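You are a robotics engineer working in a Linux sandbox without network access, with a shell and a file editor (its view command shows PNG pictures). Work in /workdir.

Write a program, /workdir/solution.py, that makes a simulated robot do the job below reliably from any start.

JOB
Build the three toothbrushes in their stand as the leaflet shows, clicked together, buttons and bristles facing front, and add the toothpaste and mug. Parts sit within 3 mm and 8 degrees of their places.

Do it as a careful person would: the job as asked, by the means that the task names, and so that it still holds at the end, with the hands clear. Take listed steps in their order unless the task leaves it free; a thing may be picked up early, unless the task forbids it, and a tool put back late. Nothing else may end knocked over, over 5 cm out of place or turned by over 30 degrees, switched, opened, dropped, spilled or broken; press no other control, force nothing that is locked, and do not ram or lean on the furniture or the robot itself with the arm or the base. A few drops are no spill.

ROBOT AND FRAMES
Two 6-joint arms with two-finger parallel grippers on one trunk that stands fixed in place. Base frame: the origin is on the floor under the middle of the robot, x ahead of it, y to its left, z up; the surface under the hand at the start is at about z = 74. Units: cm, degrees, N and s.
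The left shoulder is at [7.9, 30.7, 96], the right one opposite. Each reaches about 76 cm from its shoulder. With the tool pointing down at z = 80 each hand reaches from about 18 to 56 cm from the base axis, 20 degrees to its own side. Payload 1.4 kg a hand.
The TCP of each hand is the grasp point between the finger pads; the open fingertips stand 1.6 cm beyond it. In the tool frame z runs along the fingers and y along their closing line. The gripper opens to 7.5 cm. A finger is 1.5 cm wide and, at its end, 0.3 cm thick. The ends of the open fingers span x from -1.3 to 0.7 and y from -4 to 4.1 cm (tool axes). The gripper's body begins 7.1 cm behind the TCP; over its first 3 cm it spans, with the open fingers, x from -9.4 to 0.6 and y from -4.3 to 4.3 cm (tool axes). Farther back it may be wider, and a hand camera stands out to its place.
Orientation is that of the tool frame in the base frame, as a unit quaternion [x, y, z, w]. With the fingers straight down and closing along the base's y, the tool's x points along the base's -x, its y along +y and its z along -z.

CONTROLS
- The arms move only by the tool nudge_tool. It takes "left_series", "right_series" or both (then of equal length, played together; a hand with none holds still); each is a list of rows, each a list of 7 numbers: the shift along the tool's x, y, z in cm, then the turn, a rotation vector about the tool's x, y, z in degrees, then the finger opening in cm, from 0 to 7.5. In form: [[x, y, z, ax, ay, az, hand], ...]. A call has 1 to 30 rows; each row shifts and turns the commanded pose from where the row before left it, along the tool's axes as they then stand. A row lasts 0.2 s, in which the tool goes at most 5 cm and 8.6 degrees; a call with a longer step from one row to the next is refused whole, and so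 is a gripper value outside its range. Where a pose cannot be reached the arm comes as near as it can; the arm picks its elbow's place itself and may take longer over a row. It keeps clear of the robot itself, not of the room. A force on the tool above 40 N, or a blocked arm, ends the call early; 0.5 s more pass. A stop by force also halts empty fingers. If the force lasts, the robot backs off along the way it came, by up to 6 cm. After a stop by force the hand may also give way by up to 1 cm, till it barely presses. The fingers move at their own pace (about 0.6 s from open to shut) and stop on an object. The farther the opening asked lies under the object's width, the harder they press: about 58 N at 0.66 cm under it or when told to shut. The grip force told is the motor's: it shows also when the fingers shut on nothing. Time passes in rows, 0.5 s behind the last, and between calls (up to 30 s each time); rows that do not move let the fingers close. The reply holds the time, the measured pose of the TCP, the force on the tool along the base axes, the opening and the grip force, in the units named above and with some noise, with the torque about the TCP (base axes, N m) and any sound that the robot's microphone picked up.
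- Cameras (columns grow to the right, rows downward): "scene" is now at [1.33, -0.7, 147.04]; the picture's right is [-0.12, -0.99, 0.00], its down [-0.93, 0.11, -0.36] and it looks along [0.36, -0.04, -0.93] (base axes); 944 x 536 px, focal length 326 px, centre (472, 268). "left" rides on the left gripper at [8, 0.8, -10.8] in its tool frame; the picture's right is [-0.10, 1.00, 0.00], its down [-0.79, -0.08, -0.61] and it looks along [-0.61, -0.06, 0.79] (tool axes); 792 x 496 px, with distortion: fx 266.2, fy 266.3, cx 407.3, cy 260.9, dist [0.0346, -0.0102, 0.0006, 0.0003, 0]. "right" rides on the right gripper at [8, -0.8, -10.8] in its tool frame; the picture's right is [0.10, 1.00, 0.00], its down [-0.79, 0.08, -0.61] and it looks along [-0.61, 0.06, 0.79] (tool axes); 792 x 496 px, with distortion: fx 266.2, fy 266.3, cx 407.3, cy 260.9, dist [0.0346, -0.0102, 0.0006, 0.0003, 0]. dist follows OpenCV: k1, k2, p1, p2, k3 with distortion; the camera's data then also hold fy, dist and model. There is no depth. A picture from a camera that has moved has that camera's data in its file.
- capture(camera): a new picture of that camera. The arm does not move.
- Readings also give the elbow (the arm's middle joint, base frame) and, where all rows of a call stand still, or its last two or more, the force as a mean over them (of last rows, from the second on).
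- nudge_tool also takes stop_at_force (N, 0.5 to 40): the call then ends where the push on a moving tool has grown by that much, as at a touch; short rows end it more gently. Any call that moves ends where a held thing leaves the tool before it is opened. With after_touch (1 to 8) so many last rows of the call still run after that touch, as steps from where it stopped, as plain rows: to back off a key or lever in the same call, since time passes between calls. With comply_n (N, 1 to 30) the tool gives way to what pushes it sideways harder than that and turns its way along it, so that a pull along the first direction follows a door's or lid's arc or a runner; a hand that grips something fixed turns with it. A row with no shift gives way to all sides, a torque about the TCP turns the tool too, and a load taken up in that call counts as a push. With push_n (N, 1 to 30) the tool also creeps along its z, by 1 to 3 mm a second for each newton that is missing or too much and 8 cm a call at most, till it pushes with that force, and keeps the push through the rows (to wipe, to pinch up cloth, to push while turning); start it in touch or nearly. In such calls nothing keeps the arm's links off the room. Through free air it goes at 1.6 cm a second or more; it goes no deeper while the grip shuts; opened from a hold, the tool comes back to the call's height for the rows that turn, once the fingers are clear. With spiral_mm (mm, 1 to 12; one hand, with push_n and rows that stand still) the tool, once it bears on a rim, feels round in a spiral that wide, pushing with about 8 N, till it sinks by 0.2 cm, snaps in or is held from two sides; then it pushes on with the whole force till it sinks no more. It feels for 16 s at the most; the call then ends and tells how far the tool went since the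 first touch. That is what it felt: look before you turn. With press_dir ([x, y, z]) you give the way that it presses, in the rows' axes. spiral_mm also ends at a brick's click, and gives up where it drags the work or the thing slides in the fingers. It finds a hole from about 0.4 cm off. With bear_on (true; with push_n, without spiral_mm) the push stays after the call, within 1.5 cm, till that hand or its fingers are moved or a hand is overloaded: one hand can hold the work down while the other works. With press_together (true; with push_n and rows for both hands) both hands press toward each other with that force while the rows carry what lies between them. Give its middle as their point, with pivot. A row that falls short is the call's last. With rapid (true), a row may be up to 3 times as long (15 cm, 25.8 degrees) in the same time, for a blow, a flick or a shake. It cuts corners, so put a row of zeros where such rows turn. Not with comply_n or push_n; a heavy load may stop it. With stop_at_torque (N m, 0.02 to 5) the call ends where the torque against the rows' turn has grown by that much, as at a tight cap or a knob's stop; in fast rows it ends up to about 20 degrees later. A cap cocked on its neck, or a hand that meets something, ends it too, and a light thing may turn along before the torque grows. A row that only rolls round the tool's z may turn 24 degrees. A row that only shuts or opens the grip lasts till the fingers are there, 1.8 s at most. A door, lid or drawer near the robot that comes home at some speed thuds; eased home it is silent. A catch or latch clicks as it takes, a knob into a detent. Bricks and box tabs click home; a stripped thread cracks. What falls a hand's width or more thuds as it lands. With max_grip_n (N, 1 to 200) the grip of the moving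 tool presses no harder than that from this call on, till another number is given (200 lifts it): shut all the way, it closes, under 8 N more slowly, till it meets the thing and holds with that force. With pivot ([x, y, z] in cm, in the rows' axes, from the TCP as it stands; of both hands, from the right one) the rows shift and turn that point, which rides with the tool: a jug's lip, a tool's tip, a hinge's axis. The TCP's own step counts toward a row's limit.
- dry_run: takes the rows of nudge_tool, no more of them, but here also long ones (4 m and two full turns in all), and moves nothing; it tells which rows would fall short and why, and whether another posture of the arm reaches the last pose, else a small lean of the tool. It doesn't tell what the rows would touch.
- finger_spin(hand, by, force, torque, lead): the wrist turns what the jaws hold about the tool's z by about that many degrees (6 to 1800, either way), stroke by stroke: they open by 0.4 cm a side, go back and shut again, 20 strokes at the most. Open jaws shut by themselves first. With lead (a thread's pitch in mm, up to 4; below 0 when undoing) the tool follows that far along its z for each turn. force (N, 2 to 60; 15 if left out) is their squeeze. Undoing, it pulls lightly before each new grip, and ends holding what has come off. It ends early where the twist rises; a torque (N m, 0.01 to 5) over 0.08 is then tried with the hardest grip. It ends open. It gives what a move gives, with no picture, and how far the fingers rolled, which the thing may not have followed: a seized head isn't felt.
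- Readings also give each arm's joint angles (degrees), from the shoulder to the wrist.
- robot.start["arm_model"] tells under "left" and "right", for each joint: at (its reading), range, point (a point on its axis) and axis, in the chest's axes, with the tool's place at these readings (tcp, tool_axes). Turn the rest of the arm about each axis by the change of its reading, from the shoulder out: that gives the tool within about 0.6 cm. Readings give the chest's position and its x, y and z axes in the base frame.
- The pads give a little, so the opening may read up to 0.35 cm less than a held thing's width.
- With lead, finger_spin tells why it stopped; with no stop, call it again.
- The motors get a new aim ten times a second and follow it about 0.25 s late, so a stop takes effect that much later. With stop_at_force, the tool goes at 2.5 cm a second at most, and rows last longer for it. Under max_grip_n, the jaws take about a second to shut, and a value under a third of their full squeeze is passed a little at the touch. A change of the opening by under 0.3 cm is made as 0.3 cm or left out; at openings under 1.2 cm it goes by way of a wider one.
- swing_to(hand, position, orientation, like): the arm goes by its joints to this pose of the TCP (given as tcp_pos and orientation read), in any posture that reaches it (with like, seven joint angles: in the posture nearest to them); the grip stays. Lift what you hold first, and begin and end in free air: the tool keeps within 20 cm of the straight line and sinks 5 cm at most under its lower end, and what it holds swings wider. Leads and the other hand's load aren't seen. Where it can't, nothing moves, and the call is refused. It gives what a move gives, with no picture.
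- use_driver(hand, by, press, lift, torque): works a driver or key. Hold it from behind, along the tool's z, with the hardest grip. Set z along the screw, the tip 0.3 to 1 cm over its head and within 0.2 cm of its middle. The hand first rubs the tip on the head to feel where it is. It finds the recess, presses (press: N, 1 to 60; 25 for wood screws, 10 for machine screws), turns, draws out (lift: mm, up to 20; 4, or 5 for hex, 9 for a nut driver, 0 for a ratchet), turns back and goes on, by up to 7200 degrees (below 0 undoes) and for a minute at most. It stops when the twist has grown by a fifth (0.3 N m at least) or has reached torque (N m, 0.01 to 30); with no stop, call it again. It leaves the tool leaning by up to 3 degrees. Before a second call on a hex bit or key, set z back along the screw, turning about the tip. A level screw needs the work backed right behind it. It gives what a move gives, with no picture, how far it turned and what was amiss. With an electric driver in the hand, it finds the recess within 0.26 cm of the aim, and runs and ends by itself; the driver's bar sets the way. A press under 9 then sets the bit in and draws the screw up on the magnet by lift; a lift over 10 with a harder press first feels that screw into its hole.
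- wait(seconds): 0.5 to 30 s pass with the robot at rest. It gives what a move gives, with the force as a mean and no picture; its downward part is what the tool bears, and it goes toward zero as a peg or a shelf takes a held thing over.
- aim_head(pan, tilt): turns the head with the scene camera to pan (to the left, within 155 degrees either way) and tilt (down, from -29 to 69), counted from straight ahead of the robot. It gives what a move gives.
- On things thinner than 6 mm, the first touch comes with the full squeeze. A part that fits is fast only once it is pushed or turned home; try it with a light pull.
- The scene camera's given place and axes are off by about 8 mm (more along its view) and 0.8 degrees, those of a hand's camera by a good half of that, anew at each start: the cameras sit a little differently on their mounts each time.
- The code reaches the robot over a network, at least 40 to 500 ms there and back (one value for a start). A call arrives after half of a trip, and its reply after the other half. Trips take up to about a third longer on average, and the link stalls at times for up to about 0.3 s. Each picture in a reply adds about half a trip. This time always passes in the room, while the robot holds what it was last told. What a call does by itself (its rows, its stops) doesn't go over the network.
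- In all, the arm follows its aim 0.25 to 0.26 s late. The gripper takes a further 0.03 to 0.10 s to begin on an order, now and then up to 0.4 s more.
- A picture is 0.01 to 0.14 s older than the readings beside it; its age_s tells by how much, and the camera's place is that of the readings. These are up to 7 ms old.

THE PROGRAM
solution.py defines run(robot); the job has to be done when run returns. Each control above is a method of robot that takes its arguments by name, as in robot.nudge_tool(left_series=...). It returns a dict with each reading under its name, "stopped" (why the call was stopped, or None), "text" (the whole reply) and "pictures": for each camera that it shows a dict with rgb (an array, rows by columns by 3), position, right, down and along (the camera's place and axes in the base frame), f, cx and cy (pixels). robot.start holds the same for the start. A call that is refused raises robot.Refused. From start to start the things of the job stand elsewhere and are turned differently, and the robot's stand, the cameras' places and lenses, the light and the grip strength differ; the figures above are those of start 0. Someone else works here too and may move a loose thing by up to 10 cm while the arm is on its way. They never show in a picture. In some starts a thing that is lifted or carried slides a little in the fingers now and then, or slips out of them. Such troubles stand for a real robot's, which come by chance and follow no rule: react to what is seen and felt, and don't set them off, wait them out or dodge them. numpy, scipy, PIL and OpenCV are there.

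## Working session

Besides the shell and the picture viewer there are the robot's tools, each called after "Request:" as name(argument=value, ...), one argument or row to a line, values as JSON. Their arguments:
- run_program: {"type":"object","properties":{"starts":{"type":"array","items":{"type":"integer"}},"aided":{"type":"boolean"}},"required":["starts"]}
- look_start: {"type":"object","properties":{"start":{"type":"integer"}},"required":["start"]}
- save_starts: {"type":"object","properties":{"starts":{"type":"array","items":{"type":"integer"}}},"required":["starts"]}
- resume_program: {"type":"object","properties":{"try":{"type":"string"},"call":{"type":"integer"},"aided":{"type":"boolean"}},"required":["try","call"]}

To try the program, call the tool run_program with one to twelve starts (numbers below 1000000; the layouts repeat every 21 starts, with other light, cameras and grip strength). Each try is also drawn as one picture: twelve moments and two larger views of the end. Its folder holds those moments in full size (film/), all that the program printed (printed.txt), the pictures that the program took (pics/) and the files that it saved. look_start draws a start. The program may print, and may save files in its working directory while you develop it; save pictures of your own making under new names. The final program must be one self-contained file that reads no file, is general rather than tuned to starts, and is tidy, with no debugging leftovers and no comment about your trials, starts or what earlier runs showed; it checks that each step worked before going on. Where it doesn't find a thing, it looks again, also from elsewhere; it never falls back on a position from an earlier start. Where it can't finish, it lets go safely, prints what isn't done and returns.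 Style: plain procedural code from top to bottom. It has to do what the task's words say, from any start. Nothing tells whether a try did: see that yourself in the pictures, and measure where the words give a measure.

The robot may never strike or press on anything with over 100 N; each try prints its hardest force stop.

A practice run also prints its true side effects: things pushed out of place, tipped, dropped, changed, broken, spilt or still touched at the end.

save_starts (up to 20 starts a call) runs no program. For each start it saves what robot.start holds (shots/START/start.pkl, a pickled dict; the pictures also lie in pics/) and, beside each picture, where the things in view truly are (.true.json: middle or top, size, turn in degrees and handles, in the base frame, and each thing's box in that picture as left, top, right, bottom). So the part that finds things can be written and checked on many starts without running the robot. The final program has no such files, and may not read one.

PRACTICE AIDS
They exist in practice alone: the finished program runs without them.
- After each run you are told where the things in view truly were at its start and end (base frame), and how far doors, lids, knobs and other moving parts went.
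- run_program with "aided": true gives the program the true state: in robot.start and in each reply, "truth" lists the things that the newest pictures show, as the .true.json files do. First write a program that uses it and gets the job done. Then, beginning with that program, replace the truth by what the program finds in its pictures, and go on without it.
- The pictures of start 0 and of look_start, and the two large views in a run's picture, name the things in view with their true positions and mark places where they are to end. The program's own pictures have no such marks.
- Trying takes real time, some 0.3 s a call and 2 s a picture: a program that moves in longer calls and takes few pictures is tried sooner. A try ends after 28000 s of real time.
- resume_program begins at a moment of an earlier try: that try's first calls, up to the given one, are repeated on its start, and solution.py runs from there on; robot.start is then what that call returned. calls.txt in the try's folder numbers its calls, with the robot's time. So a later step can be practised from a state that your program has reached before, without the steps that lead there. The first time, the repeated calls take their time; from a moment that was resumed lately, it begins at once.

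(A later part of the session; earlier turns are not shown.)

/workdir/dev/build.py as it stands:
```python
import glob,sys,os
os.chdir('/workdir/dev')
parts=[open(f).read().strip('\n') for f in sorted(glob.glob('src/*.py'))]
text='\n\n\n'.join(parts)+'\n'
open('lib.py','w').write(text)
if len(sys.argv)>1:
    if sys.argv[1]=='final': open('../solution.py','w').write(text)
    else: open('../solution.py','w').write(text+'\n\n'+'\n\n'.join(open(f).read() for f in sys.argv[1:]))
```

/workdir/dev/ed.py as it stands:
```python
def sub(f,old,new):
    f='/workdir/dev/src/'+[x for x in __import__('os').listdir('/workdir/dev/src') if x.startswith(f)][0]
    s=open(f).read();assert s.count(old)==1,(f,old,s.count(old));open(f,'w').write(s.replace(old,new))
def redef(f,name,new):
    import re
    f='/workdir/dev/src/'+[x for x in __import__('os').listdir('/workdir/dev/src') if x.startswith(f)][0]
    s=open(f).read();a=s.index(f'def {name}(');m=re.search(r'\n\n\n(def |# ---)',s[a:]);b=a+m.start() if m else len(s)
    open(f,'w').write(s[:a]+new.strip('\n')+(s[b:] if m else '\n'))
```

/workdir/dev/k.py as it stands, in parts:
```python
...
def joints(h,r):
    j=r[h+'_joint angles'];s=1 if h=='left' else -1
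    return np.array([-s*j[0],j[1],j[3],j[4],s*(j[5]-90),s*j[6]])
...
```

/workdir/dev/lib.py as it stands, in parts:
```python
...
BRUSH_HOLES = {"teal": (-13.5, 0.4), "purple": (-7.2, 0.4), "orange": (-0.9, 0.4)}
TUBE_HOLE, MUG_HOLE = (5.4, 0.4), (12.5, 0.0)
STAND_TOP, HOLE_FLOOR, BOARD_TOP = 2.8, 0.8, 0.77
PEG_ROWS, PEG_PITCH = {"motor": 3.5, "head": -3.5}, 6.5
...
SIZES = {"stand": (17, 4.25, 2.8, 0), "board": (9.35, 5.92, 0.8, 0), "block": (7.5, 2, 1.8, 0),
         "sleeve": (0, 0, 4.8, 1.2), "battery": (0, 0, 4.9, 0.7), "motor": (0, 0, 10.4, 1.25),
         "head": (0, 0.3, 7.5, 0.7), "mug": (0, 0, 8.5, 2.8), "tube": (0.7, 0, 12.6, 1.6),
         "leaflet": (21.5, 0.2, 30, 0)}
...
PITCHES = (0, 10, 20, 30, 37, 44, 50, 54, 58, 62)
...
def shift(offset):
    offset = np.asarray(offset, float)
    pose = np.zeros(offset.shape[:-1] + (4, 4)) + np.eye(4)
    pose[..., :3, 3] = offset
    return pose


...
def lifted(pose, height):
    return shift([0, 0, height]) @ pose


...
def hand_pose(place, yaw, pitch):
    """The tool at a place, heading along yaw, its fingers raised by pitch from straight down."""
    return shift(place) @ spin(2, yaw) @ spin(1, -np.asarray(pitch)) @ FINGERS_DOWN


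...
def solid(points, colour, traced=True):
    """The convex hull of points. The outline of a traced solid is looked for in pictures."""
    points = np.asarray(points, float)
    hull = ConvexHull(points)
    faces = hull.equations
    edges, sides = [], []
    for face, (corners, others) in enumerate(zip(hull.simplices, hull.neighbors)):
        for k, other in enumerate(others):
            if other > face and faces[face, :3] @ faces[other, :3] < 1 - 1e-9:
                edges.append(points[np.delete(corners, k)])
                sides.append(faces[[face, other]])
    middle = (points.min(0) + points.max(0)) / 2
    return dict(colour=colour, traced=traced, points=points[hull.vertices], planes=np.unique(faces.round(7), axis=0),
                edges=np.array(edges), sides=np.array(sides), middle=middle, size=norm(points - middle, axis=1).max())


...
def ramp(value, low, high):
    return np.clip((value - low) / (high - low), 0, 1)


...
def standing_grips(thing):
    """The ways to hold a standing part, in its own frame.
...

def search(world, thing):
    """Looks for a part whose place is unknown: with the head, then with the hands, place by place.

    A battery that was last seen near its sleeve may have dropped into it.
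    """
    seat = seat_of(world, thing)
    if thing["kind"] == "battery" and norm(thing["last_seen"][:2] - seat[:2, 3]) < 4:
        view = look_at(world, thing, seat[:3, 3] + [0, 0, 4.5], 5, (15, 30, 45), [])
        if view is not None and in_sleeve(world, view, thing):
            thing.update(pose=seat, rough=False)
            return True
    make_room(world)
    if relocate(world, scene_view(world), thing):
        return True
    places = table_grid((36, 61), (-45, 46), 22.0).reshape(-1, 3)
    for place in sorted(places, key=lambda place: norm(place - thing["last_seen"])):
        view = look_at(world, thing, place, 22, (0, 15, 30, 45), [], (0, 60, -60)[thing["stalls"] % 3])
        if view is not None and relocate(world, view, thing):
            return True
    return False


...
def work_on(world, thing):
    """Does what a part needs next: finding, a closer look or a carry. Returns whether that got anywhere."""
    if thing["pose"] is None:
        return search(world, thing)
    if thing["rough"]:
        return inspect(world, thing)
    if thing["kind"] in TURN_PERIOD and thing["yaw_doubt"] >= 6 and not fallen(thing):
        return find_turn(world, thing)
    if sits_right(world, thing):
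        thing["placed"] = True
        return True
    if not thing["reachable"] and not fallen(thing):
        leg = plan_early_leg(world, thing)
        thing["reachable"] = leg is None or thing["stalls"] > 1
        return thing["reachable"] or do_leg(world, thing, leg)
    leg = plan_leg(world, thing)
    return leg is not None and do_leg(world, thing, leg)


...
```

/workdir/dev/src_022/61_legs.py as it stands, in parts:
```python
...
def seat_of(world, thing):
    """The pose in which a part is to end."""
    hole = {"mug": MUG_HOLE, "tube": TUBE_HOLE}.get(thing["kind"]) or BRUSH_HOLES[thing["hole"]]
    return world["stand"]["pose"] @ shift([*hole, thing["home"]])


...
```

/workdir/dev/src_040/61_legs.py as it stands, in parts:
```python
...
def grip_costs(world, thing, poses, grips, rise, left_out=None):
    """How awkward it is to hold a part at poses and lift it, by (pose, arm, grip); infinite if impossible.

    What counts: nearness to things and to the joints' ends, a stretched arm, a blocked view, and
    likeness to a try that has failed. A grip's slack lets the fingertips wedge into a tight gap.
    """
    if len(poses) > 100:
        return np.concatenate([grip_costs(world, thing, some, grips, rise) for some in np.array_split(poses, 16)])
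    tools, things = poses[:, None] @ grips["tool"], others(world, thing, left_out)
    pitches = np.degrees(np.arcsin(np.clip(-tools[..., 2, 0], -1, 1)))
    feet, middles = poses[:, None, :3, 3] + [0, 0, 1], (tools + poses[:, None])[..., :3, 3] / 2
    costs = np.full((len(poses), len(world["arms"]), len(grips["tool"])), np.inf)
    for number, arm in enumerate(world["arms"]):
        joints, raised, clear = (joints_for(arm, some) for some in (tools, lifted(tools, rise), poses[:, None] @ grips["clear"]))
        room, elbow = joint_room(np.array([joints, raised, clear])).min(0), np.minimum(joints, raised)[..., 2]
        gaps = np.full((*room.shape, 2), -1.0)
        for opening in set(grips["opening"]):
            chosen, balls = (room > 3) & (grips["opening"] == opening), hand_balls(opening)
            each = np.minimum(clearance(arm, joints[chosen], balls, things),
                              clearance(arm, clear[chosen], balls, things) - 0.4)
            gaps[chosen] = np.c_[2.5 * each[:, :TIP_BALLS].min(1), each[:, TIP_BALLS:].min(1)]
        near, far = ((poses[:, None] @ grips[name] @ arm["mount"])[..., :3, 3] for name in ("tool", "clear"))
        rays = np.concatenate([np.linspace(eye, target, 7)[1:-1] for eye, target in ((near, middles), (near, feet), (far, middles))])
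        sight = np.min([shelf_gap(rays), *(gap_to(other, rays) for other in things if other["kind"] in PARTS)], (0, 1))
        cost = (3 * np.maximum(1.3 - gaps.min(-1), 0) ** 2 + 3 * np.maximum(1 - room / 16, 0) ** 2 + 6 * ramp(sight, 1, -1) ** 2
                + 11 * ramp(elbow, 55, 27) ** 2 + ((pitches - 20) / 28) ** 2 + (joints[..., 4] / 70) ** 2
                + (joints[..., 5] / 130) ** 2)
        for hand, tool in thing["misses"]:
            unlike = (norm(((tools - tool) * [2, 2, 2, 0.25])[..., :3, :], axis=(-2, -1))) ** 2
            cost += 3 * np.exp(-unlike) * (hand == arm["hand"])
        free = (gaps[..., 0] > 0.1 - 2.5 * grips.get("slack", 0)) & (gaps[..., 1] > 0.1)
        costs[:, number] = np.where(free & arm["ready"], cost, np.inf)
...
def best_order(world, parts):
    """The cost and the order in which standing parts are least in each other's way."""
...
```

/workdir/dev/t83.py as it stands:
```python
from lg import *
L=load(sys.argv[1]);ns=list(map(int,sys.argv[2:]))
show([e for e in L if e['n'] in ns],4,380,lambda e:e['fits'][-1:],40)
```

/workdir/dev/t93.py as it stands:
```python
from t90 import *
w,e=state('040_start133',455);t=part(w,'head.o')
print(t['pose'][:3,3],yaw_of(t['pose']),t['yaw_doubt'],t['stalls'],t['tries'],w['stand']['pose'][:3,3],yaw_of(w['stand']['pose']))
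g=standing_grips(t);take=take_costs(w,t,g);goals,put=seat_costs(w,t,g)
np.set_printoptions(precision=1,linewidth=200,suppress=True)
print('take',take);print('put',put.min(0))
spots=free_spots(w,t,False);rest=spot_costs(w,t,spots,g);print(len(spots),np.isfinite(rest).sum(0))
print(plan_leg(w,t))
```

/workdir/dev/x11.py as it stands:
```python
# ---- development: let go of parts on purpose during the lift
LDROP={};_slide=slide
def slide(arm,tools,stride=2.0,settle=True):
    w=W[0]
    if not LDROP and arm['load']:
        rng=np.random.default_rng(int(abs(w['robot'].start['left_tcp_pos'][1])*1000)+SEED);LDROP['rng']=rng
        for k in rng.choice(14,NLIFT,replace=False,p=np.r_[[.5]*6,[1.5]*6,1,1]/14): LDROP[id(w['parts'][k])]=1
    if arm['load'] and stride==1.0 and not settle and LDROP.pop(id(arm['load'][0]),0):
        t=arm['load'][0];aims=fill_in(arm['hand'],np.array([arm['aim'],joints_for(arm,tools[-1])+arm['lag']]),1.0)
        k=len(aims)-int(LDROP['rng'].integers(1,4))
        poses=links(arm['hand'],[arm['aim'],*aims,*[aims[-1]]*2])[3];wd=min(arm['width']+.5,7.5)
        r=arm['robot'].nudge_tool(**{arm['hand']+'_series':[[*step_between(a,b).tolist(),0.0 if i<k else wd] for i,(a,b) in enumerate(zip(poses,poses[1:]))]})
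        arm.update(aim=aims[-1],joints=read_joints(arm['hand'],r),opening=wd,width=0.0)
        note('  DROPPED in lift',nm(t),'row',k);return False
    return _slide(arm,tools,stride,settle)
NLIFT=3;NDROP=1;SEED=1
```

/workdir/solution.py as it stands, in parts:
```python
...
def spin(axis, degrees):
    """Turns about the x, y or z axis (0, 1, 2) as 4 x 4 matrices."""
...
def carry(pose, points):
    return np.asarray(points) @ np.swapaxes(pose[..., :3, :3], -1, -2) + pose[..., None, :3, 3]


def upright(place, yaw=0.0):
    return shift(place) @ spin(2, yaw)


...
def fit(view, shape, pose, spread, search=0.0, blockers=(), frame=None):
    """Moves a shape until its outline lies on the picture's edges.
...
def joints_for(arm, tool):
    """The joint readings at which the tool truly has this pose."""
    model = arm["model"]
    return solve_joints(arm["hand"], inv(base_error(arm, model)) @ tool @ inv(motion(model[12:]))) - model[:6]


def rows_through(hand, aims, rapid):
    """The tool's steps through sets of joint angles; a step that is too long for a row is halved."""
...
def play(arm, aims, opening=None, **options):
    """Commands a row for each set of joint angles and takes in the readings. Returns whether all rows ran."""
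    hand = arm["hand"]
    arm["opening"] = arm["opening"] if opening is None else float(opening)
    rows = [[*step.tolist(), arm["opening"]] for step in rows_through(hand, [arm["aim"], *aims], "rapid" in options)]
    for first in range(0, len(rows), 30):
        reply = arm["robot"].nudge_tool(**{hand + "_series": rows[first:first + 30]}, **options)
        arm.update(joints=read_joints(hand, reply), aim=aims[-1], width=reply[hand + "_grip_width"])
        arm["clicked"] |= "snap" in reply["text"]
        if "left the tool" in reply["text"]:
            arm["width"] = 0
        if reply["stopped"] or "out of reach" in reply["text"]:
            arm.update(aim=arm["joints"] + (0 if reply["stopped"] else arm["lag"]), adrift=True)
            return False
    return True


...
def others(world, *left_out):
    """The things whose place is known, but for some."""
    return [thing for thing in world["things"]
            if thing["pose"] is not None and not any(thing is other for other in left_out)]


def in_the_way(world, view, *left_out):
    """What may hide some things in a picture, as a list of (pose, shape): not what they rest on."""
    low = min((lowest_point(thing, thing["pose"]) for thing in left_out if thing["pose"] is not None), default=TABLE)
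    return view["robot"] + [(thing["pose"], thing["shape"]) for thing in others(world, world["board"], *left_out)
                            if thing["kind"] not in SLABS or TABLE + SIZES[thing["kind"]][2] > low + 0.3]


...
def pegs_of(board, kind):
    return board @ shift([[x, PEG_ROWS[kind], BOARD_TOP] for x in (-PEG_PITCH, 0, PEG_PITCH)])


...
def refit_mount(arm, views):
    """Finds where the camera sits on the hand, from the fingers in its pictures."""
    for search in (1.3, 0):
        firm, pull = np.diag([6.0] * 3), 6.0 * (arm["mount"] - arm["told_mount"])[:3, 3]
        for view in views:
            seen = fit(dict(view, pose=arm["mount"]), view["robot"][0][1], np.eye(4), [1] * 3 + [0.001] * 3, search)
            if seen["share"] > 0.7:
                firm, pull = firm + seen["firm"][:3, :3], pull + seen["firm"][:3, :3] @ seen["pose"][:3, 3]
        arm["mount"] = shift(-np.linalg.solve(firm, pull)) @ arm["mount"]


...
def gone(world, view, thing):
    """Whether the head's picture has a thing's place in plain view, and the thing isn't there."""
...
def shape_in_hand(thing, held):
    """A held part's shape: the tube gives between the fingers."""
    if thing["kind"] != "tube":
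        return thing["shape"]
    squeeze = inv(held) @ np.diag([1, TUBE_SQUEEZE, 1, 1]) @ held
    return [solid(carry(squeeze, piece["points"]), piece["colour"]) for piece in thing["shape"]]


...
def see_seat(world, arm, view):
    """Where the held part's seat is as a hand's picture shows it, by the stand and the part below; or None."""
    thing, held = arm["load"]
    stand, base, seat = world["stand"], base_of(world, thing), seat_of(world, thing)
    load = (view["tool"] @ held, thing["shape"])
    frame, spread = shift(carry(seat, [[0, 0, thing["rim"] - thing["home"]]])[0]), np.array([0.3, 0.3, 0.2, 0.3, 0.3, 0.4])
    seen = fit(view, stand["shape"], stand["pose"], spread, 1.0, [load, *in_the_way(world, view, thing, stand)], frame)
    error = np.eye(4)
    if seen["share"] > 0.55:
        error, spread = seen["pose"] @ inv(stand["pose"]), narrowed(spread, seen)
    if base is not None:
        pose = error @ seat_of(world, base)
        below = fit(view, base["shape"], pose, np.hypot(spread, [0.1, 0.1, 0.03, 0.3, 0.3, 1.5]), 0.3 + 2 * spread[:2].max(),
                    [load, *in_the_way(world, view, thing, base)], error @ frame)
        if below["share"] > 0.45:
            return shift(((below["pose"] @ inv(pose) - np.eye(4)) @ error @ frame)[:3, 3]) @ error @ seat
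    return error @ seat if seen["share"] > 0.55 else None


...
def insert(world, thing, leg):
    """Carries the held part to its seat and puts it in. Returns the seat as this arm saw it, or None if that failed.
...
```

```bash
cd /workdir/dev; cat > e.py <<'E'
from ed import *
redef('61','standing_grips','''def standing_grips(thing):
    """The ways to hold a standing part, in its own frame.

    Each has the tool's pose, a pose clear of the part to come from, the part's width between the
    fingers, an opening and a cost. A flat hand holds with its very tips, and a brush head higher
    up, to keep off the table. A tube held by its edges, or a head held askew, is hard to seat well;
    and only a flat hand passes a head's bristles when it is askew.
    """
    kind, (_, _, height, radius) = thing["kind"], SIZES[thing["kind"]]
    turn, pitch = np.reshape(np.meshgrid(range(-180, 180, {"tube": 90, "head": 30}.get(kind, 15)), PITCHES), (2, -1))
    by_edges, askew = (kind == "tube") & (abs(turn) == 90), (kind == "head") & (abs(turn) != 90)
    level = thing["grip"] + (kind == "head") * 1.6 * ramp(pitch, 54, 62)
    tool = hand_pose(np.outer(level, [0, 0, 1]), turn, pitch) @ shift(np.outer(ramp(pitch, 44, 54), [0, 0, -0.9]))
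    clear = np.where(pitch[:, None, None] < 50, lifted(tool, height - thing["grip"] + 2.8),
                     lifted(tool, 1.5) @ shift([0, 0, -radius - 3.5]))
    grips = dict(tool=tool, clear=clear, width=thing["width"] + 2.9 * by_edges, cost=2.0 * by_edges + 12.0 * askew,
                 opening=np.minimum(thing["width"] + 1.8 + 3.3 * by_edges + 0.6 * askew, 7.3),
                 seat_cost=10.0 * by_edges + 100.0 * askew)
    return {name: values[~askew | (pitch > 40)] for name, values in grips.items()}
''')
E
python3 e.py; python3 build.py; time python3 t93.py 2>&1 | tail -12 | cut -c1-250
```

```text
       [-0. ,  0. , -0. ,  0. , -0. ,  0. , -0. ,  0. , -0. ,  0. , -0. , -0. , -0. , -0. , -0. ,  0. ,  0. , -0. ],
       [ 0. , -0. ,  0. , -0. , -0. , -0. ,  0. , -0. ,  0. , -0. ,  0.1,  0. ,  0. ,  0. ,  0. ,  0. , -0. , -0. ],
       [-0.9, -0. , -0. , -0. , -0. , -0. ,  0. , -0. ,  0. , -0. ,  0. ,  0.9,  0. ,  0. , -0. ,  0. , -0. ,  0. ],
       [ 0. , -0. ,  0. , -0. ,  0. , -0. ,  0. , -0. ,  0. , -0. ,  0. ,  0. ,  0. ,  0. ,  0. ,  0. , -0. ,  0. ],
       [ 0. , -0. ,  0. , -0. ,  0. ,  0. ,  0. , -0. ,  0. , -0. ,  0. ,  0. ,  0. ,  0. ,  0. ,  0. , -0. ,  0. ],
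       [-0. , -0. ,  0. , -0. , -0. ,  0. , -0. , -0. ,  0. , -0. ,  0. , -0. ,  0. ,  0. ,  0. , -0. , -0. , -0. ],
       [ 0. ,  0. , -0. ,  0. , -0. , -0. ,  0. , -0. ,  0. ,  0. ,  0. ,  0. ,  0. ,  0. , -0. ,  0. , -0. ,  0. ],
       [-0. ,  0. , -0. ,  0. ,  0. ,  0. , -0. ,  0. , -0. ,  0. , -0. , -0. , -0. , -0. , -0. , -0. ,  0. , -0. ],
       [ 0. , -0. , -0. ,  0. , -0. ,  0.2,  0. , -0. , -0. , -0. , -0. ,  0. ,  0. ,  0. , -0. ,  0. , -0. ,  0.2]]), 'wood': array([108.1,  85.8,  66.5], dtype=float32), 'ready': True, 'load': None}, 'goal': array([[ -0.3,  -1. ,   0. ,  56. ],
       [  1. ,  -0.3,   0. , -48. ],
       [  0. ,   0. ,   1. ,  74. ],
       [  0. ,   0. ,   0. ,   1. ]]), 'to_seat': np.False_}
real	0m17.618s
user	0m16.858s
sys	0m0.844s
```

```bash
cd /workdir/dev; python3 build.py final; cat build.py; awk 'length>120' /workdir/solution.py | wc -l; awk 'length>130' /workdir/solution.py | wc -l; cat src/30_vision.py
```

```text
import glob,sys,os
os.chdir('/workdir/dev')
parts=[open(f).read().strip('\n') for f in sorted(glob.glob('src/*.py'))]
text='\n\n\n'.join(parts)+'\n'
open('lib.py','w').write(text)
if len(sys.argv)>1:
    if sys.argv[1]=='final': open('../solution.py','w').write(text)
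    else: open('../solution.py','w').write(text+'\n\n'+'\n\n'.join(open(f).read() for f in sys.argv[1:]))
18
1
# ---------------------------------------------------------------- pictures

def camera_pose(picture):
    pose = shift(picture["position"])
    left, _, right = np.linalg.svd(np.array([picture["right"], picture["down"], picture["along"]]).T)
    pose[:3, :3] = left @ right
    return pose


def make_view(picture, pose):
    return dict(rgb=picture["rgb"].astype(np.float32), pose=pose,
                focal=np.array([picture["f"], picture.get("fy", picture["f"])]),
                centre=np.array([picture["cx"], picture["cy"]]) - 0.5, lens=picture.get("dist", np.zeros(5)))


def project(view, points):
    local = (points - view["pose"][:3, 3]) @ view["pose"][:3, :3]
    flat = local[..., :2] / np.maximum(local[..., 2:], 1e-3)
    square = np.minimum((flat ** 2).sum(-1, keepdims=True), 3.6)
    k1, k2, p1, p2, _ = view["lens"]
    skew = 2 * flat[..., :1] * flat[..., 1:] * [p1, p2] + (square + 2 * flat ** 2) * [p2, p1]
    return view["centre"] + view["focal"] * (flat * (1 + k1 * square + k2 * square ** 2) + skew)


def point_at(view, pixel, height):
    """Where the ray through a pixel meets a level plane."""
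    flat = np.zeros(2)
    for _ in range(8):
        flat += (pixel - project(view, carry(view["pose"], [[*flat, 1]]))[0]) / view["focal"]
    ray = view["pose"][:3, :3] @ [*flat, 1]
    return view["pose"][:3, 3] + ray * (height - view["pose"][2, 3]) / min(ray[2], -1e-6)


def in_picture(view, pixels, border=5):
    return ((pixels > border) & (pixels < np.array(view["rgb"].shape[1::-1]) - border)).all(-1)


def sample(image, pixels):
    return cv2.remap(image, pixels.astype(np.float32), None, cv2.INTER_LINEAR, borderMode=cv2.BORDER_REPLICATE)


def table_grid(xs, ys, pitch, height=TABLE):
    x, y = np.meshgrid(np.arange(*xs, pitch), np.arange(*ys, pitch))
    return np.stack([x, y, np.full(x.shape, height)], -1)


def wood_colour(view):
    """The colour of the table, which tells how this camera and this light tint things."""
    pixels = project(view, table_grid((26, 86), (-55, 55), 1.0))
    colours = sample(view["rgb"], pixels)[in_picture(view, pixels)] + 4
    red, blue = np.log(colours[:, [0, 2]] / colours[:, [1]]).T
    return np.median(colours[(red > 0.2) & (red < 0.55) & (blue < -0.2) & (blue > -0.7)], axis=0)


def ramp(value, low, high):
    return np.clip((value - low) / (high - low), 0, 1)


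def likeness(rgb, colour, wood):
    """From 0 to 1, how well picture values fit a named colour."""
    level = np.log((rgb + 4) / wood)
    red = level[..., 0] - level[..., 1] + WOOD_TINT[0]
    blue = level[..., 2] - level[..., 1] + WOOD_TINT[1]
    strength, light = np.hypot(red, blue), level[..., 1]
    if colour in HUES:
        hue, stray, least = HUES[colour]
        off = abs(wrap(np.degrees(np.arctan2(blue, red)) - hue))
        least = least * (1 - 0.55 * ramp(rgb.max(-1), 215, 255))
        return ramp(off, stray * 1.3, stray * 0.7) * ramp(strength, least * 0.8, least * 1.25) * ramp(light, -1.6, -1.1)
    plain = ramp(strength, 0.36, 0.2)
    if colour == "white":
        return plain * ramp(light, -0.3, 0.7)
    if colour == "grey":
        return ramp(np.hypot(red + 0.06, blue - 0.06), 0.22, 0.1) * ramp(light, -0.8, -0.4) * ramp(light, 0.9, 0.6)
    if colour == "steel":
        return plain * ramp(light, 0.8, 0.3)
    if colour == "black":
        return ramp(strength, 0.4, 0.22) * ramp(light, 0.5, -0.1)
    if colour == "wood":
        return ramp(np.hypot(red - WOOD_TINT[0], (blue - WOOD_TINT[1]) / 2), 0.17, 0.11)
    return ramp(light, 1.15, -0.35) * 1.5


# ---------------------------------------------------------------- fitting shapes to pictures

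def hidden(eye, points, blockers):
    """Which points lie behind or in one of the blockers, a list of (pose, shape)."""
    covered = np.zeros(len(points), bool)
    for pose, shape in blockers:
        start = carry(inv(pose), [eye])[0]
        rays = carry(inv(pose), points) - start
        lengths = norm(rays, axis=1)
        rays = rays / lengths[:, None]
        for piece in shape:
            near = np.flatnonzero(~covered & (norm(np.cross(rays, piece["middle"] - start), axis=1) < piece["size"]))
            if len(near):
                rate = rays[near] @ piece["planes"][:, :3].T + 1e-12
                depth = -(piece["planes"] @ [*start, 1]) / rate
                enter, leave = np.where(rate < 0, depth, 0).max(1), np.where(rate > 0, depth, np.inf).min(1)
                covered[near] = (enter < leave - 1e-4) & (enter < lengths[near] - 0.06)
    return covered


def outline(view, shape, pose, blockers=(), spacing=2.5):
    """Points on the visible outlines of a shape, in its own frame, with their outward directions.

    Their weights let the short ends of a part count beside its long sides.
    """
    eye = carry(inv(pose), [view["pose"][:3, 3]])[0]
    points, outward, colours = [], [], []
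    for piece in shape:
        facing = piece["sides"] @ [*eye, 1] > 0
        edges = piece["edges"][facing[:, 0] != facing[:, 1]]
        if not piece["traced"] or not len(edges):
            continue
        ends = unit(edges - eye)
        marks = np.r_[0, np.cumsum(norm(ends[:, 1] - ends[:, 0], axis=1))]
        count = int(np.clip(marks[-1] * view["focal"][0] / spacing, 8, 140))
        number_of, share = np.divmod(np.interp((np.arange(count) + 0.5) * marks[-1] / count, marks,
                                               np.arange(len(marks))), 1)
        start, end = edges[number_of.astype(int)].transpose(1, 0, 2)
        across = unit(np.cross(start - eye, end - eye))
        points.append(start + share[:, None] * (end - start))
        outward.append(across * np.sign(across @ (eye - piece["middle"]))[:, None])
        colours += [piece["colour"]] * count
    points, outward = np.concatenate(points), np.concatenate(outward)
    placed = carry(pose, points)
    pixels = project(view, placed)
    normals = unit(project(view, carry(pose, points + 0.01 * outward)) - pixels)
    seen = in_picture(view, pixels) & ~hidden(view["pose"][:3, 3], placed, [(pose, shape)])
    margin = 2 * outward * norm(points - eye, axis=1, keepdims=True) / view["focal"][0]
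    for side in (1, -1):
        seen[seen] = ~hidden(view["pose"][:3, 3], carry(pose, (points + side * margin)[seen]), blockers)
    colours, beyond = np.array(colours), eye + 3 * (points + margin - eye)
    for colour in set(colours):
        chosen = seen & (colours == colour)
        alike = [piece for piece in shape if piece["colour"] == colour]
        seen[chosen] = ~hidden(eye, beyond[chosen], [(np.eye(4), alike)])
    weights = (np.maximum(normals[seen] @ normals[seen].T, 0) ** 6).sum(1) ** -0.6
    return dict(points=points[seen], pixels=pixels[seen], normals=normals[seen], colours=colours[seen],
                weights=weights / weights.sum())


def sweep(view, line, reach, stride=1, gap=1.5):
    """The shift in pixels that best lays an outline on the picture, and how well it then fits."""
    steps = np.arange(-reach, reach + 1, stride)
    corner = np.floor(line["pixels"].min(0) - reach - gap - 2).astype(int)
    width, height = np.ceil(line["pixels"].max(0) + reach + gap + 3).astype(int) - corner
    patch = sample(view["rgb"], np.stack(np.meshgrid(np.arange(width), np.arange(height)), -1) + corner)
    charts = {colour: likeness(patch, colour, view["wood"]) for colour in set(line["colours"])}
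    total = np.zeros((len(steps), len(steps)))
    for pixel, normal, colour, weight in zip(line["pixels"] - corner, line["normals"], line["colours"], line["weights"]):
        inner, outer = (charts[colour][y - reach:y + reach + 1:stride, x - reach:x + reach + 1:stride]
                        for x, y in np.round([pixel - gap * normal, pixel + gap * normal]).astype(int))
        total += weight * np.maximum(inner - outer, -0.15)
    row, column = np.unravel_index(total.argmax(), total.shape)
    return steps[[column, row]], total.max()


def find_edges(view, line, reach):
    """For each outline point, how far out along its normal its colour ends, and how clearly."""
    steps = np.arange(-reach - 3, reach + 3.01, 0.5)
    grid = line["pixels"][:, None] + steps[:, None] * line["normals"][:, None]
    along = line["normals"][:, None, ::-1] * [0.7, -0.7]
    rgb = sum(sample(view["rgb"], grid + k * along) for k in (-1, 0, 1)) / 3
    member = np.zeros(rgb.shape[:2])
    for colour in set(line["colours"]):
        chosen = line["colours"] == colour
        member[chosen] = likeness(rgb[chosen], colour, view["wood"])
    level = np.log(rgb + 12)
    sharp = ramp(norm(level[:, 4:-8] - level[:, 8:-4], axis=-1), 0.05, 0.3)
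    fall = sharp * (0.3 + 0.7 * np.maximum(member[:, 3:-9] - member[:, 9:-3], -0.1))
    best = (fall * np.exp(-0.5 * (steps[6:-6] / (reach + 1)) ** 2)).argmax(1)
    rows = np.arange(len(best))[:, None]
    window = ((rgb[rows, best[:, None] + np.arange(13)] + 4) / 255) ** 2.2
    contrast = window[:, :3].mean(1) - window[:, -3:].mean(1)
    slope = np.einsum("nsc,nc->ns", window[:, :-2] - window[:, 2:], contrast)
    slope = np.maximum(slope - 0.25 * slope.max(1, keepdims=True), 0) + 1e-12
    offsets = steps[6 + best] + slope @ np.arange(-2.5, 2.6, 0.5) / slope.sum(1)
    return offsets, fall[rows[:, 0], best]


def fit(view, shape, pose, spread, search=0.0, blockers=(), frame=None):
    """Moves a shape until its outline lies on the picture's edges.

    spread gives how far it may shift and turn along the axes of frame (its own, if None);
    search is how far off (cm) it may be at first. Returns the pose, the share of the outline
    that was found, the number of points found and how firmly they fix the pose.
    """
    frame = pose if frame is None else frame
    rider, step, prior = inv(frame) @ pose, np.zeros(7), np.r_[spread, EDGE_BLUR] ** -2
    scale = view["focal"][0] / norm(carry(pose, [shape[0]["middle"]])[0] - view["pose"][:3, 3])
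    wide = int(np.clip(search * scale, 0, 70))
    reaches = [reach for reach in (14, 9, 6) if reach < 0.2 * wide * shape[0]["size"] ** 0.4] + [4, 3, 2, 1.5]
    for reach in ([0] if wide > 2 else []) + reaches:
        line = outline(view, shape, frame @ motion(step[:6]) @ rider, blockers)
        if len(line["points"]) < 8:
            return dict(pose=pose, share=0.0, count=0)
        if reach:
            offsets, clear = find_edges(view, line, reach)
        else:
            offsets = line["normals"] @ sweep(view, line, wide, 1 + wide // 25, 1.5 + wide / 25)[0]
            clear = np.ones(len(offsets))
        edges = line["pixels"] + offsets[:, None] * line["normals"]
        trust = ramp(clear, 0.1, 0.35) * line["weights"] * min(len(offsets), 25) / 0.3 ** 2
        for _ in range(4):
            misses, rows = slopes(lambda s: s[6] + ((project(view, carry(frame @ motion(s[:6]) @ rider, line["points"]))
                                                     - edges) * line["normals"]).sum(1), step)
            weights = trust / (1 + (misses / (reach / 3 if reach else 99)) ** 2)
            firm = rows.T @ (rows * weights[:, None])
            step = step - np.linalg.solve(firm + np.diag(prior), rows.T @ (weights * misses) + prior * step)
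    found = (abs(misses) < 0.9) & (clear > 0.15)
    firm = firm[:6, :6] - np.outer(firm[6, :6], firm[6, :6]) / (firm[6, 6] + prior[6])
    return dict(pose=frame @ motion(step[:6]) @ rider, share=line["weights"] @ found, count=found.sum(), firm=firm,
                line=line, found=found, blur=step[6])


def narrowed(spread, seen):
    """What is left of a spread after a fit."""
    return np.sqrt(np.diag(inv(seen["firm"] + np.diag(spread ** -2))))
```

```bash
cd /workdir/dev; grep -n '.\{121,\}' src/*.py; grep -n '"line"\]\|"found"\]\|"blur"\]' src/*.py; grep -n "\['line'\]\|\['found'\]\|\['blur'\]" hooks.py lg.py t83.py log.py; cat ed.py
```

```text
src/30_vision.py:152:    for pixel, normal, colour, weight in zip(line["pixels"] - corner, line["normals"], line["colours"], line["weights"]):
src/40_arm.py:35:        return rows_through(hand, np.insert(aims, long + 1, (np.array(aims)[long] + np.array(aims)[long + 1]) / 2, 0), rapid)
src/50_scene.py:180:    return upright(place + np.array([0, 0, radius]), heading) @ spin(1, 90) @ spin(2, -side) @ shift([0, 0, -length / 2])
src/60_plan.py:63:    sideways = [(0, 0), *((5 * x, 5 * y) for x in (-1, 0, 1) for y in (-1, 0, 1) if x or y), (-12, 0), (0, 12), (0, -12)]
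src/61_legs.py:71:        joints, raised, clear = (joints_for(arm, some) for some in (tools, lifted(tools, rise), poses[:, None] @ grips["clear"]))
src/61_legs.py:80:        rays = np.concatenate([np.linspace(eye, target, 7)[1:-1] for eye, target in ((near, middles), (near, feet), (far, middles))])
src/61_legs.py:82:        cost = (3 * np.maximum(1.3 - gaps.min(-1), 0) ** 2 + 3 * np.maximum(1 - room / 16, 0) ** 2 + 6 * ramp(sight, 1, -1) ** 2
src/61_legs.py:128:    return dict({name: values[grip] for name, values in grips.items()}, arm=world["arms"][arm], goal=goal, cost=total.min())
src/75_survey.py:31:    lost = [thing for thing in others(world, world["leaflet"], *held) if not thing["rough"] and gone(world, view, thing)]
src/75_survey.py:48:    """Whether a hand's picture shows a battery all the way down in its sleeve: the mouth filled, and no green over it."""
src/75_survey.py:105:        fits = [fit(view, thing["shape"], pose, spread, search, in_the_way(world, view, thing), frame) for view in views]
src/75_survey.py:235:            thing["pose"] = min(pegs_of(board["pose"], thing["kind"]), key=lambda peg: norm((peg - thing["pose"])[:3, 3]))
src/80_work.py:26:    pose, shape, yaw = view["tool"] @ held, shape_in_hand(thing, held), 1 if thing["kind"] in ("motor", "tube") else 0.01
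src/80_work.py:134:    frame, spread = shift(carry(seat, [[0, 0, thing["rim"] - thing["home"]]])[0]), np.array([0.3, 0.3, 0.2, 0.3, 0.3, 0.4])
src/80_work.py:141:        below = fit(view, base["shape"], pose, np.hypot(spread, [0.1, 0.1, 0.03, 0.3, 0.3, 1.5]), 0.3 + 2 * spread[:2].max(),
src/80_work.py:232:    """Lowers the held part at one spot over its seat and, if it goes in there, brings it home. Returns whether it did."""
src/80_work.py:317:        grip = dict(tool=tool[None], clear=(tool @ inv(leg["tool"]) @ leg["clear"])[None], opening=np.array([leg["opening"]]))
src/90_run.py:27:            return next((thing for thing in due if any(thing is other for other in upset)), None) or best_order(world, due)[1][0]
log.py:31:    if LOG and view.get('n')==LOG[-1]['n'] and len(LOG[-1]['fits'])<16: LOG[-1]['fits'].append(dict(by=_sys._getframe(1).f_code.co_name,prior=pose,**{k:r[k] for k in('pose','share','count','found','blur') if k in r},**({'line':dict(pixels=r['line']['pixels'].astype(np.float32))} if 'line' in r else {})))
def sub(f,old,new):
    f='/workdir/dev/src/'+[x for x in __import__('os').listdir('/workdir/dev/src') if x.startswith(f)][0]
    s=open(f).read();assert s.count(old)==1,(f,old,s.count(old));open(f,'w').write(s.replace(old,new))
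def redef(f,name,new):
    import re
    f='/workdir/dev/src/'+[x for x in __import__('os').listdir('/workdir/dev/src') if x.startswith(f)][0]
    s=open(f).read();a=s.index(f'def {name}(');m=re.search(r'\n\n\n(def |# ---)',s[a:]);b=a+m.start() if m else len(s)
    open(f,'w').write(s[:a]+new.strip('\n')+(s[b:] if m else '\n'))
```

```bash
cd /workdir/dev; cat > e.py <<'E'
from ed import *
sub('30','''    for pixel, normal, colour, weight in zip(line["pixels"] - corner, line["normals"], line["colours"], line["weights"]):
''','''    pixels = line["pixels"] - corner
    for pixel, normal, colour, weight in zip(pixels, line["normals"], line["colours"], line["weights"]):
''')
sub('30','''share=line["weights"] @ found, count=found.sum(), firm=firm,
                line=line, found=found, blur=step[6])''','''share=line["weights"] @ found, count=found.sum(), firm=firm)''')
sub('40','''        return rows_through(hand, np.insert(aims, long + 1, (np.array(aims)[long] + np.array(aims)[long + 1]) / 2, 0), rapid)''',
'''        return rows_through(hand, np.insert(aims, long + 1, (aims[long] + aims[long + 1]) / 2, 0), rapid)''')
sub('40','''    rows = [[*step.tolist(), arm["opening"]] for step in rows_through(hand, [arm["aim"], *aims], "rapid" in options)]
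''','''    steps = rows_through(hand, np.array([arm["aim"], *aims]), "rapid" in options)
    rows = [[*step.tolist(), arm["opening"]] for step in steps]
''')
sub('50','''    return upright(place + np.array([0, 0, radius]), heading) @ spin(1, 90) @ spin(2, -side) @ shift([0, 0, -length / 2])''',
'''    middle = place + np.array([0, 0, radius])
    return upright(middle, heading) @ spin(1, 90) @ spin(2, -side) @ shift([0, 0, -length / 2])''')
sub('60','''    sideways = [(0, 0), *((5 * x, 5 * y) for x in (-1, 0, 1) for y in (-1, 0, 1) if x or y), (-12, 0), (0, 12), (0, -12)]''',
'''    sideways = [*product((0, -5, 5), repeat=2), (-12, 0), (0, 12), (0, -12)]''')
sub('61','''        joints, raised, clear = (joints_for(arm, some) for some in (tools, lifted(tools, rise), poses[:, None] @ grips["clear"]))
''','''        joints, raised, clear = (joints_for(arm, some) for some in (tools, lifted(tools, rise), starts))
''')
sub('61','''    tools, things = poses[:, None] @ grips["tool"], others(world, thing, left_out)
''','''    tools, starts = poses[:, None] @ grips["tool"], poses[:, None] @ grips["clear"]
    things = others(world, thing, left_out)
''')
sub('61','''        near, far = ((poses[:, None] @ grips[name] @ arm["mount"])[..., :3, 3] for name in ("tool", "clear"))
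        rays = np.concatenate([np.linspace(eye, target, 7)[1:-1] for eye, target in ((near, middles), (near, feet), (far, middles))])
''','''        near, far = (tools @ arm["mount"])[..., :3, 3], (starts @ arm["mount"])[..., :3, 3]
        rays = np.concatenate([np.linspace(*ends, 7)[1:-1] for ends in ((near, middles), (near, feet), (far, middles))])
''')
sub('61','''        cost = (3 * np.maximum(1.3 - gaps.min(-1), 0) ** 2 + 3 * np.maximum(1 - room / 16, 0) ** 2 + 6 * ramp(sight, 1, -1) ** 2
                + 11 * ramp(elbow, 55, 27) ** 2 + ((pitches - 20) / 28) ** 2 + (joints[..., 4] / 70) ** 2
                + (joints[..., 5] / 130) ** 2)''','''        cost = (3 * np.maximum(1.3 - gaps.min(-1), 0) ** 2 + 3 * np.maximum(1 - room / 16, 0) ** 2
                + 6 * ramp(sight, 1, -1) ** 2 + 11 * ramp(elbow, 55, 27) ** 2 + ((pitches - 20) / 28) ** 2
                + (joints[..., 4] / 70) ** 2 + (joints[..., 5] / 130) ** 2)''')
sub('61','''    return dict({name: values[grip] for name, values in grips.items()}, arm=world["arms"][arm], goal=goal, cost=total.min())''',
'''    return dict({name: values[grip] for name, values in grips.items()}, arm=world["arms"][arm], goal=goal, cost=total.min())''')
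sub('61','''    return dict({name: values[grip] for name, values in grips.items()}, arm=world["arms"][arm], goal=goal, cost=total.min())''',
'''    leg = {name: values[grip] for name, values in grips.items()}
    return dict(leg, arm=world["arms"][arm], goal=goal, cost=total.min())''')
sub('75','''    lost = [thing for thing in others(world, world["leaflet"], *held) if not thing["rough"] and gone(world, view, thing)]
''','''    lost = [thing for thing in others(world, world["leaflet"], *held)
            if not thing["rough"] and gone(world, view, thing)]
''')
sub('75','''Whether a hand's picture shows a battery all the way down in its sleeve: the mouth filled, and no green over it.''',
'''Whether a hand's picture shows a battery right down in its sleeve: the mouth filled, no green over it.''')
sub('75','''        fits = [fit(view, thing["shape"], pose, spread, search, in_the_way(world, view, thing), frame) for view in views]
        for seen in fits:
''','''        for view in views:
            seen = fit(view, thing["shape"], pose, spread, search, in_the_way(world, view, thing), frame)
''')
sub('75','''            thing["pose"] = min(pegs_of(board["pose"], thing["kind"]), key=lambda peg: norm((peg - thing["pose"])[:3, 3]))
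''','''            pegs = pegs_of(board["pose"], thing["kind"])
            thing["pose"] = pegs[norm((pegs - thing["pose"])[:, :3, 3], axis=1).argmin()]
''')
sub('80','''    pose, shape, yaw = view["tool"] @ held, shape_in_hand(thing, held), 1 if thing["kind"] in ("motor", "tube") else 0.01
''','''    pose, shape = view["tool"] @ held, shape_in_hand(thing, held)
    yaw = 1 if thing["kind"] in ("motor", "tube") else 0.01
''')
sub('80','''    frame, spread = shift(carry(seat, [[0, 0, thing["rim"] - thing["home"]]])[0]), np.array([0.3, 0.3, 0.2, 0.3, 0.3, 0.4])
''','''    frame = shift(carry(seat, [[0, 0, thing["rim"] - thing["home"]]])[0])
    spread = np.array([0.3, 0.3, 0.2, 0.3, 0.3, 0.4])
''')
sub('80','''        pose = error @ seat_of(world, base)
        below = fit(view, base["shape"], pose, np.hypot(spread, [0.1, 0.1, 0.03, 0.3, 0.3, 1.5]), 0.3 + 2 * spread[:2].max(),
''','''        pose, search = error @ seat_of(world, base), 0.3 + 2 * spread[:2].max()
        below = fit(view, base["shape"], pose, np.hypot(spread, [0.1, 0.1, 0.03, 0.3, 0.3, 1.5]), search,
''')
sub('80','''Lowers the held part at one spot over its seat and, if it goes in there, brings it home. Returns whether it did.''',
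'''Lowers the held part at one spot over its seat and brings it home if it goes in. Returns whether it did.''')
sub('80','''        grip = dict(tool=tool[None], clear=(tool @ inv(leg["tool"]) @ leg["clear"])[None], opening=np.array([leg["opening"]]))
''','''        clear = tool @ inv(leg["tool"]) @ leg["clear"]
        grip = dict(tool=tool[None], clear=clear[None], opening=np.array([leg["opening"]]))
''')
sub('90','''            return next((thing for thing in due if any(thing is other for other in upset)), None) or best_order(world, due)[1][0]
''','''            first = [thing for thing in due if any(thing is other for other in upset)]
            return (first or best_order(world, due)[1])[0]
''')
E
python3 e.py; grep -n '.\{121,\}' src/*.py; head -c 300 src/61_legs.py; python3 build.py final; python3 t93.py | tail -1; cat > chk.py <<'E'
# unused names / undefined names in the final
import ast,builtins,re,symtable
s=open('/workdir/solution.py').read();t=ast.parse(s)
top={n.name for n in t.body if isinstance(n,ast.FunctionDef)}
for n in t.body:
    if isinstance(n,ast.Assign):
        for x in ast.walk(n.targets[0]):
            if isinstance(x,ast.Name): top.add(x.id)
    if isinstance(n,(ast.Import,ast.ImportFrom)):
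        for a in n.names: top.add((a.asname or a.name).split('.')[0])
loads=[x.id for x in ast.walk(t) if isinstance(x,ast.Name) and isinstance(x.ctx,ast.Load)]
print('unused',sorted(top-set(loads)))
def walk(st):
    for sym in st.get_symbols():
        if sym.is_global() and sym.is_referenced() and sym.get_name() not in top and not hasattr(builtins,sym.get_name()): print('undefined',st.get_name(),sym.get_name())
    for c in st.get_children(): walk(c)
walk(symtable.symtable(s,'s','exec'))
for f in t.body:
    if isinstance(f,ast.FunctionDef):
        st={x.id for x in ast.walk(f) if isinstance(x,ast.Name) and isinstance(x.ctx,ast.Store)}|{a.arg for a in f.args.args}
        ld={x.id for x in ast.walk(f) if isinstance(x,ast.Name) and isinstance(x.ctx,ast.Load)}
        if st-ld-{'_'}: print('unused local',f.name,st-ld-{'_'})
        sh=st&top
        if sh: print('shadows',f.name,sh)
E
python3 chk.py
```

```text
def standing_grips(thing):
    """The ways to hold a standing part, in its own frame.

    Each has the tool's pose, a pose clear of the part to come from, the part's width between the
    fingers, an opening and a cost. A flat hand holds with its very tips, and a brush head higher
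    up, to keep o       [  0. ,   0. ,   0. ,   1. ]]), 'to_seat': np.False_}
unused ['HOLE_FLOOR', 'run']
shadows solid {'others'}
shadows fit {'search'}
shadows seat_of {'hole'}
shadows plan_leg {'take'}
shadows plan_early_leg {'take'}
shadows best_order {'take'}
shadows see_stand {'search'}
shadows refit_mount {'search'}
shadows fit_views {'search'}
shadows see_part {'search'}
shadows see_askew {'search'}
shadows see_seat {'search'}
```

```bash
cd /workdir/dev; grep -n "search" hooks.py log.py x7.py x11.py | cut -c1-200; grep -n "\btake\b" src/61_legs.py
```

```text
hooks.py:57:hook('search',None,lambda w,t:note('  SEARCH',nm(t)))
log.py:29:def fit(view,shape,pose,spread,search=0.0,blockers=(),frame=None):
log.py:30:    r=_fit(view,shape,pose,spread,search,blockers,frame)
145:    take, onward, direct = take_costs(world, thing, grips), put.min(0, initial=np.inf), len(goals)
146:    if (take + onward).min() > take.min() + onward.min() + RELAY_COST:
153:    leg = cheapest(world, take + put, grips)
162:    take = take_costs(world, thing, grips)
163:    if take_costs(built, thing, grips).min() <= take.min() + RELAY_COST:
167:    leg = cheapest(world, take + spot_costs(world, thing, spots, grips) + stay, grips)
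176:        take, put = take_costs(world, thing, grips), seat_costs(world, thing, grips)[1]
177:        cost = min((take + put).min(), take.min() + put.min() + 1.5 * RELAY_COST, 100)
```

```bash
cd /workdir/dev; sed -i '140,180s/\btake\b/pick/g' src/61_legs.py; sed -i "s/hook('search'/hook('look_for'/" hooks.py
cat > e.py <<'E'
from ed import *
sub('75','def search(world, thing):','def look_for(world, thing):')
sub('90','return search(world, thing)','return look_for(world, thing)')
sub('00','STAND_TOP, HOLE_FLOOR, BOARD_TOP = 2.8, 0.8, 0.77','STAND_TOP, BOARD_TOP = 2.8, 0.77')
sub('20','''    for face, (corners, others) in enumerate(zip(hull.simplices, hull.neighbors)):
        for k, other in enumerate(others):''','''    for face, (corners, neighbours) in enumerate(zip(hull.simplices, hull.neighbors)):
        for k, other in enumerate(neighbours):''')
sub('50','''    hole = {"mug": MUG_HOLE, "tube": TUBE_HOLE}.get(thing["kind"]) or BRUSH_HOLES[thing["hole"]]
    return world["stand"]["pose"] @ shift([*hole, thing["home"]])''','''    place = {"mug": MUG_HOLE, "tube": TUBE_HOLE}.get(thing["kind"]) or BRUSH_HOLES[thing["hole"]]
    return world["stand"]["pose"] @ shift([*place, thing["home"]])''')
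E
python3 e.py; python3 build.py final; python3 chk.py; cp -r src src_041
```

```text
unused ['run']
```

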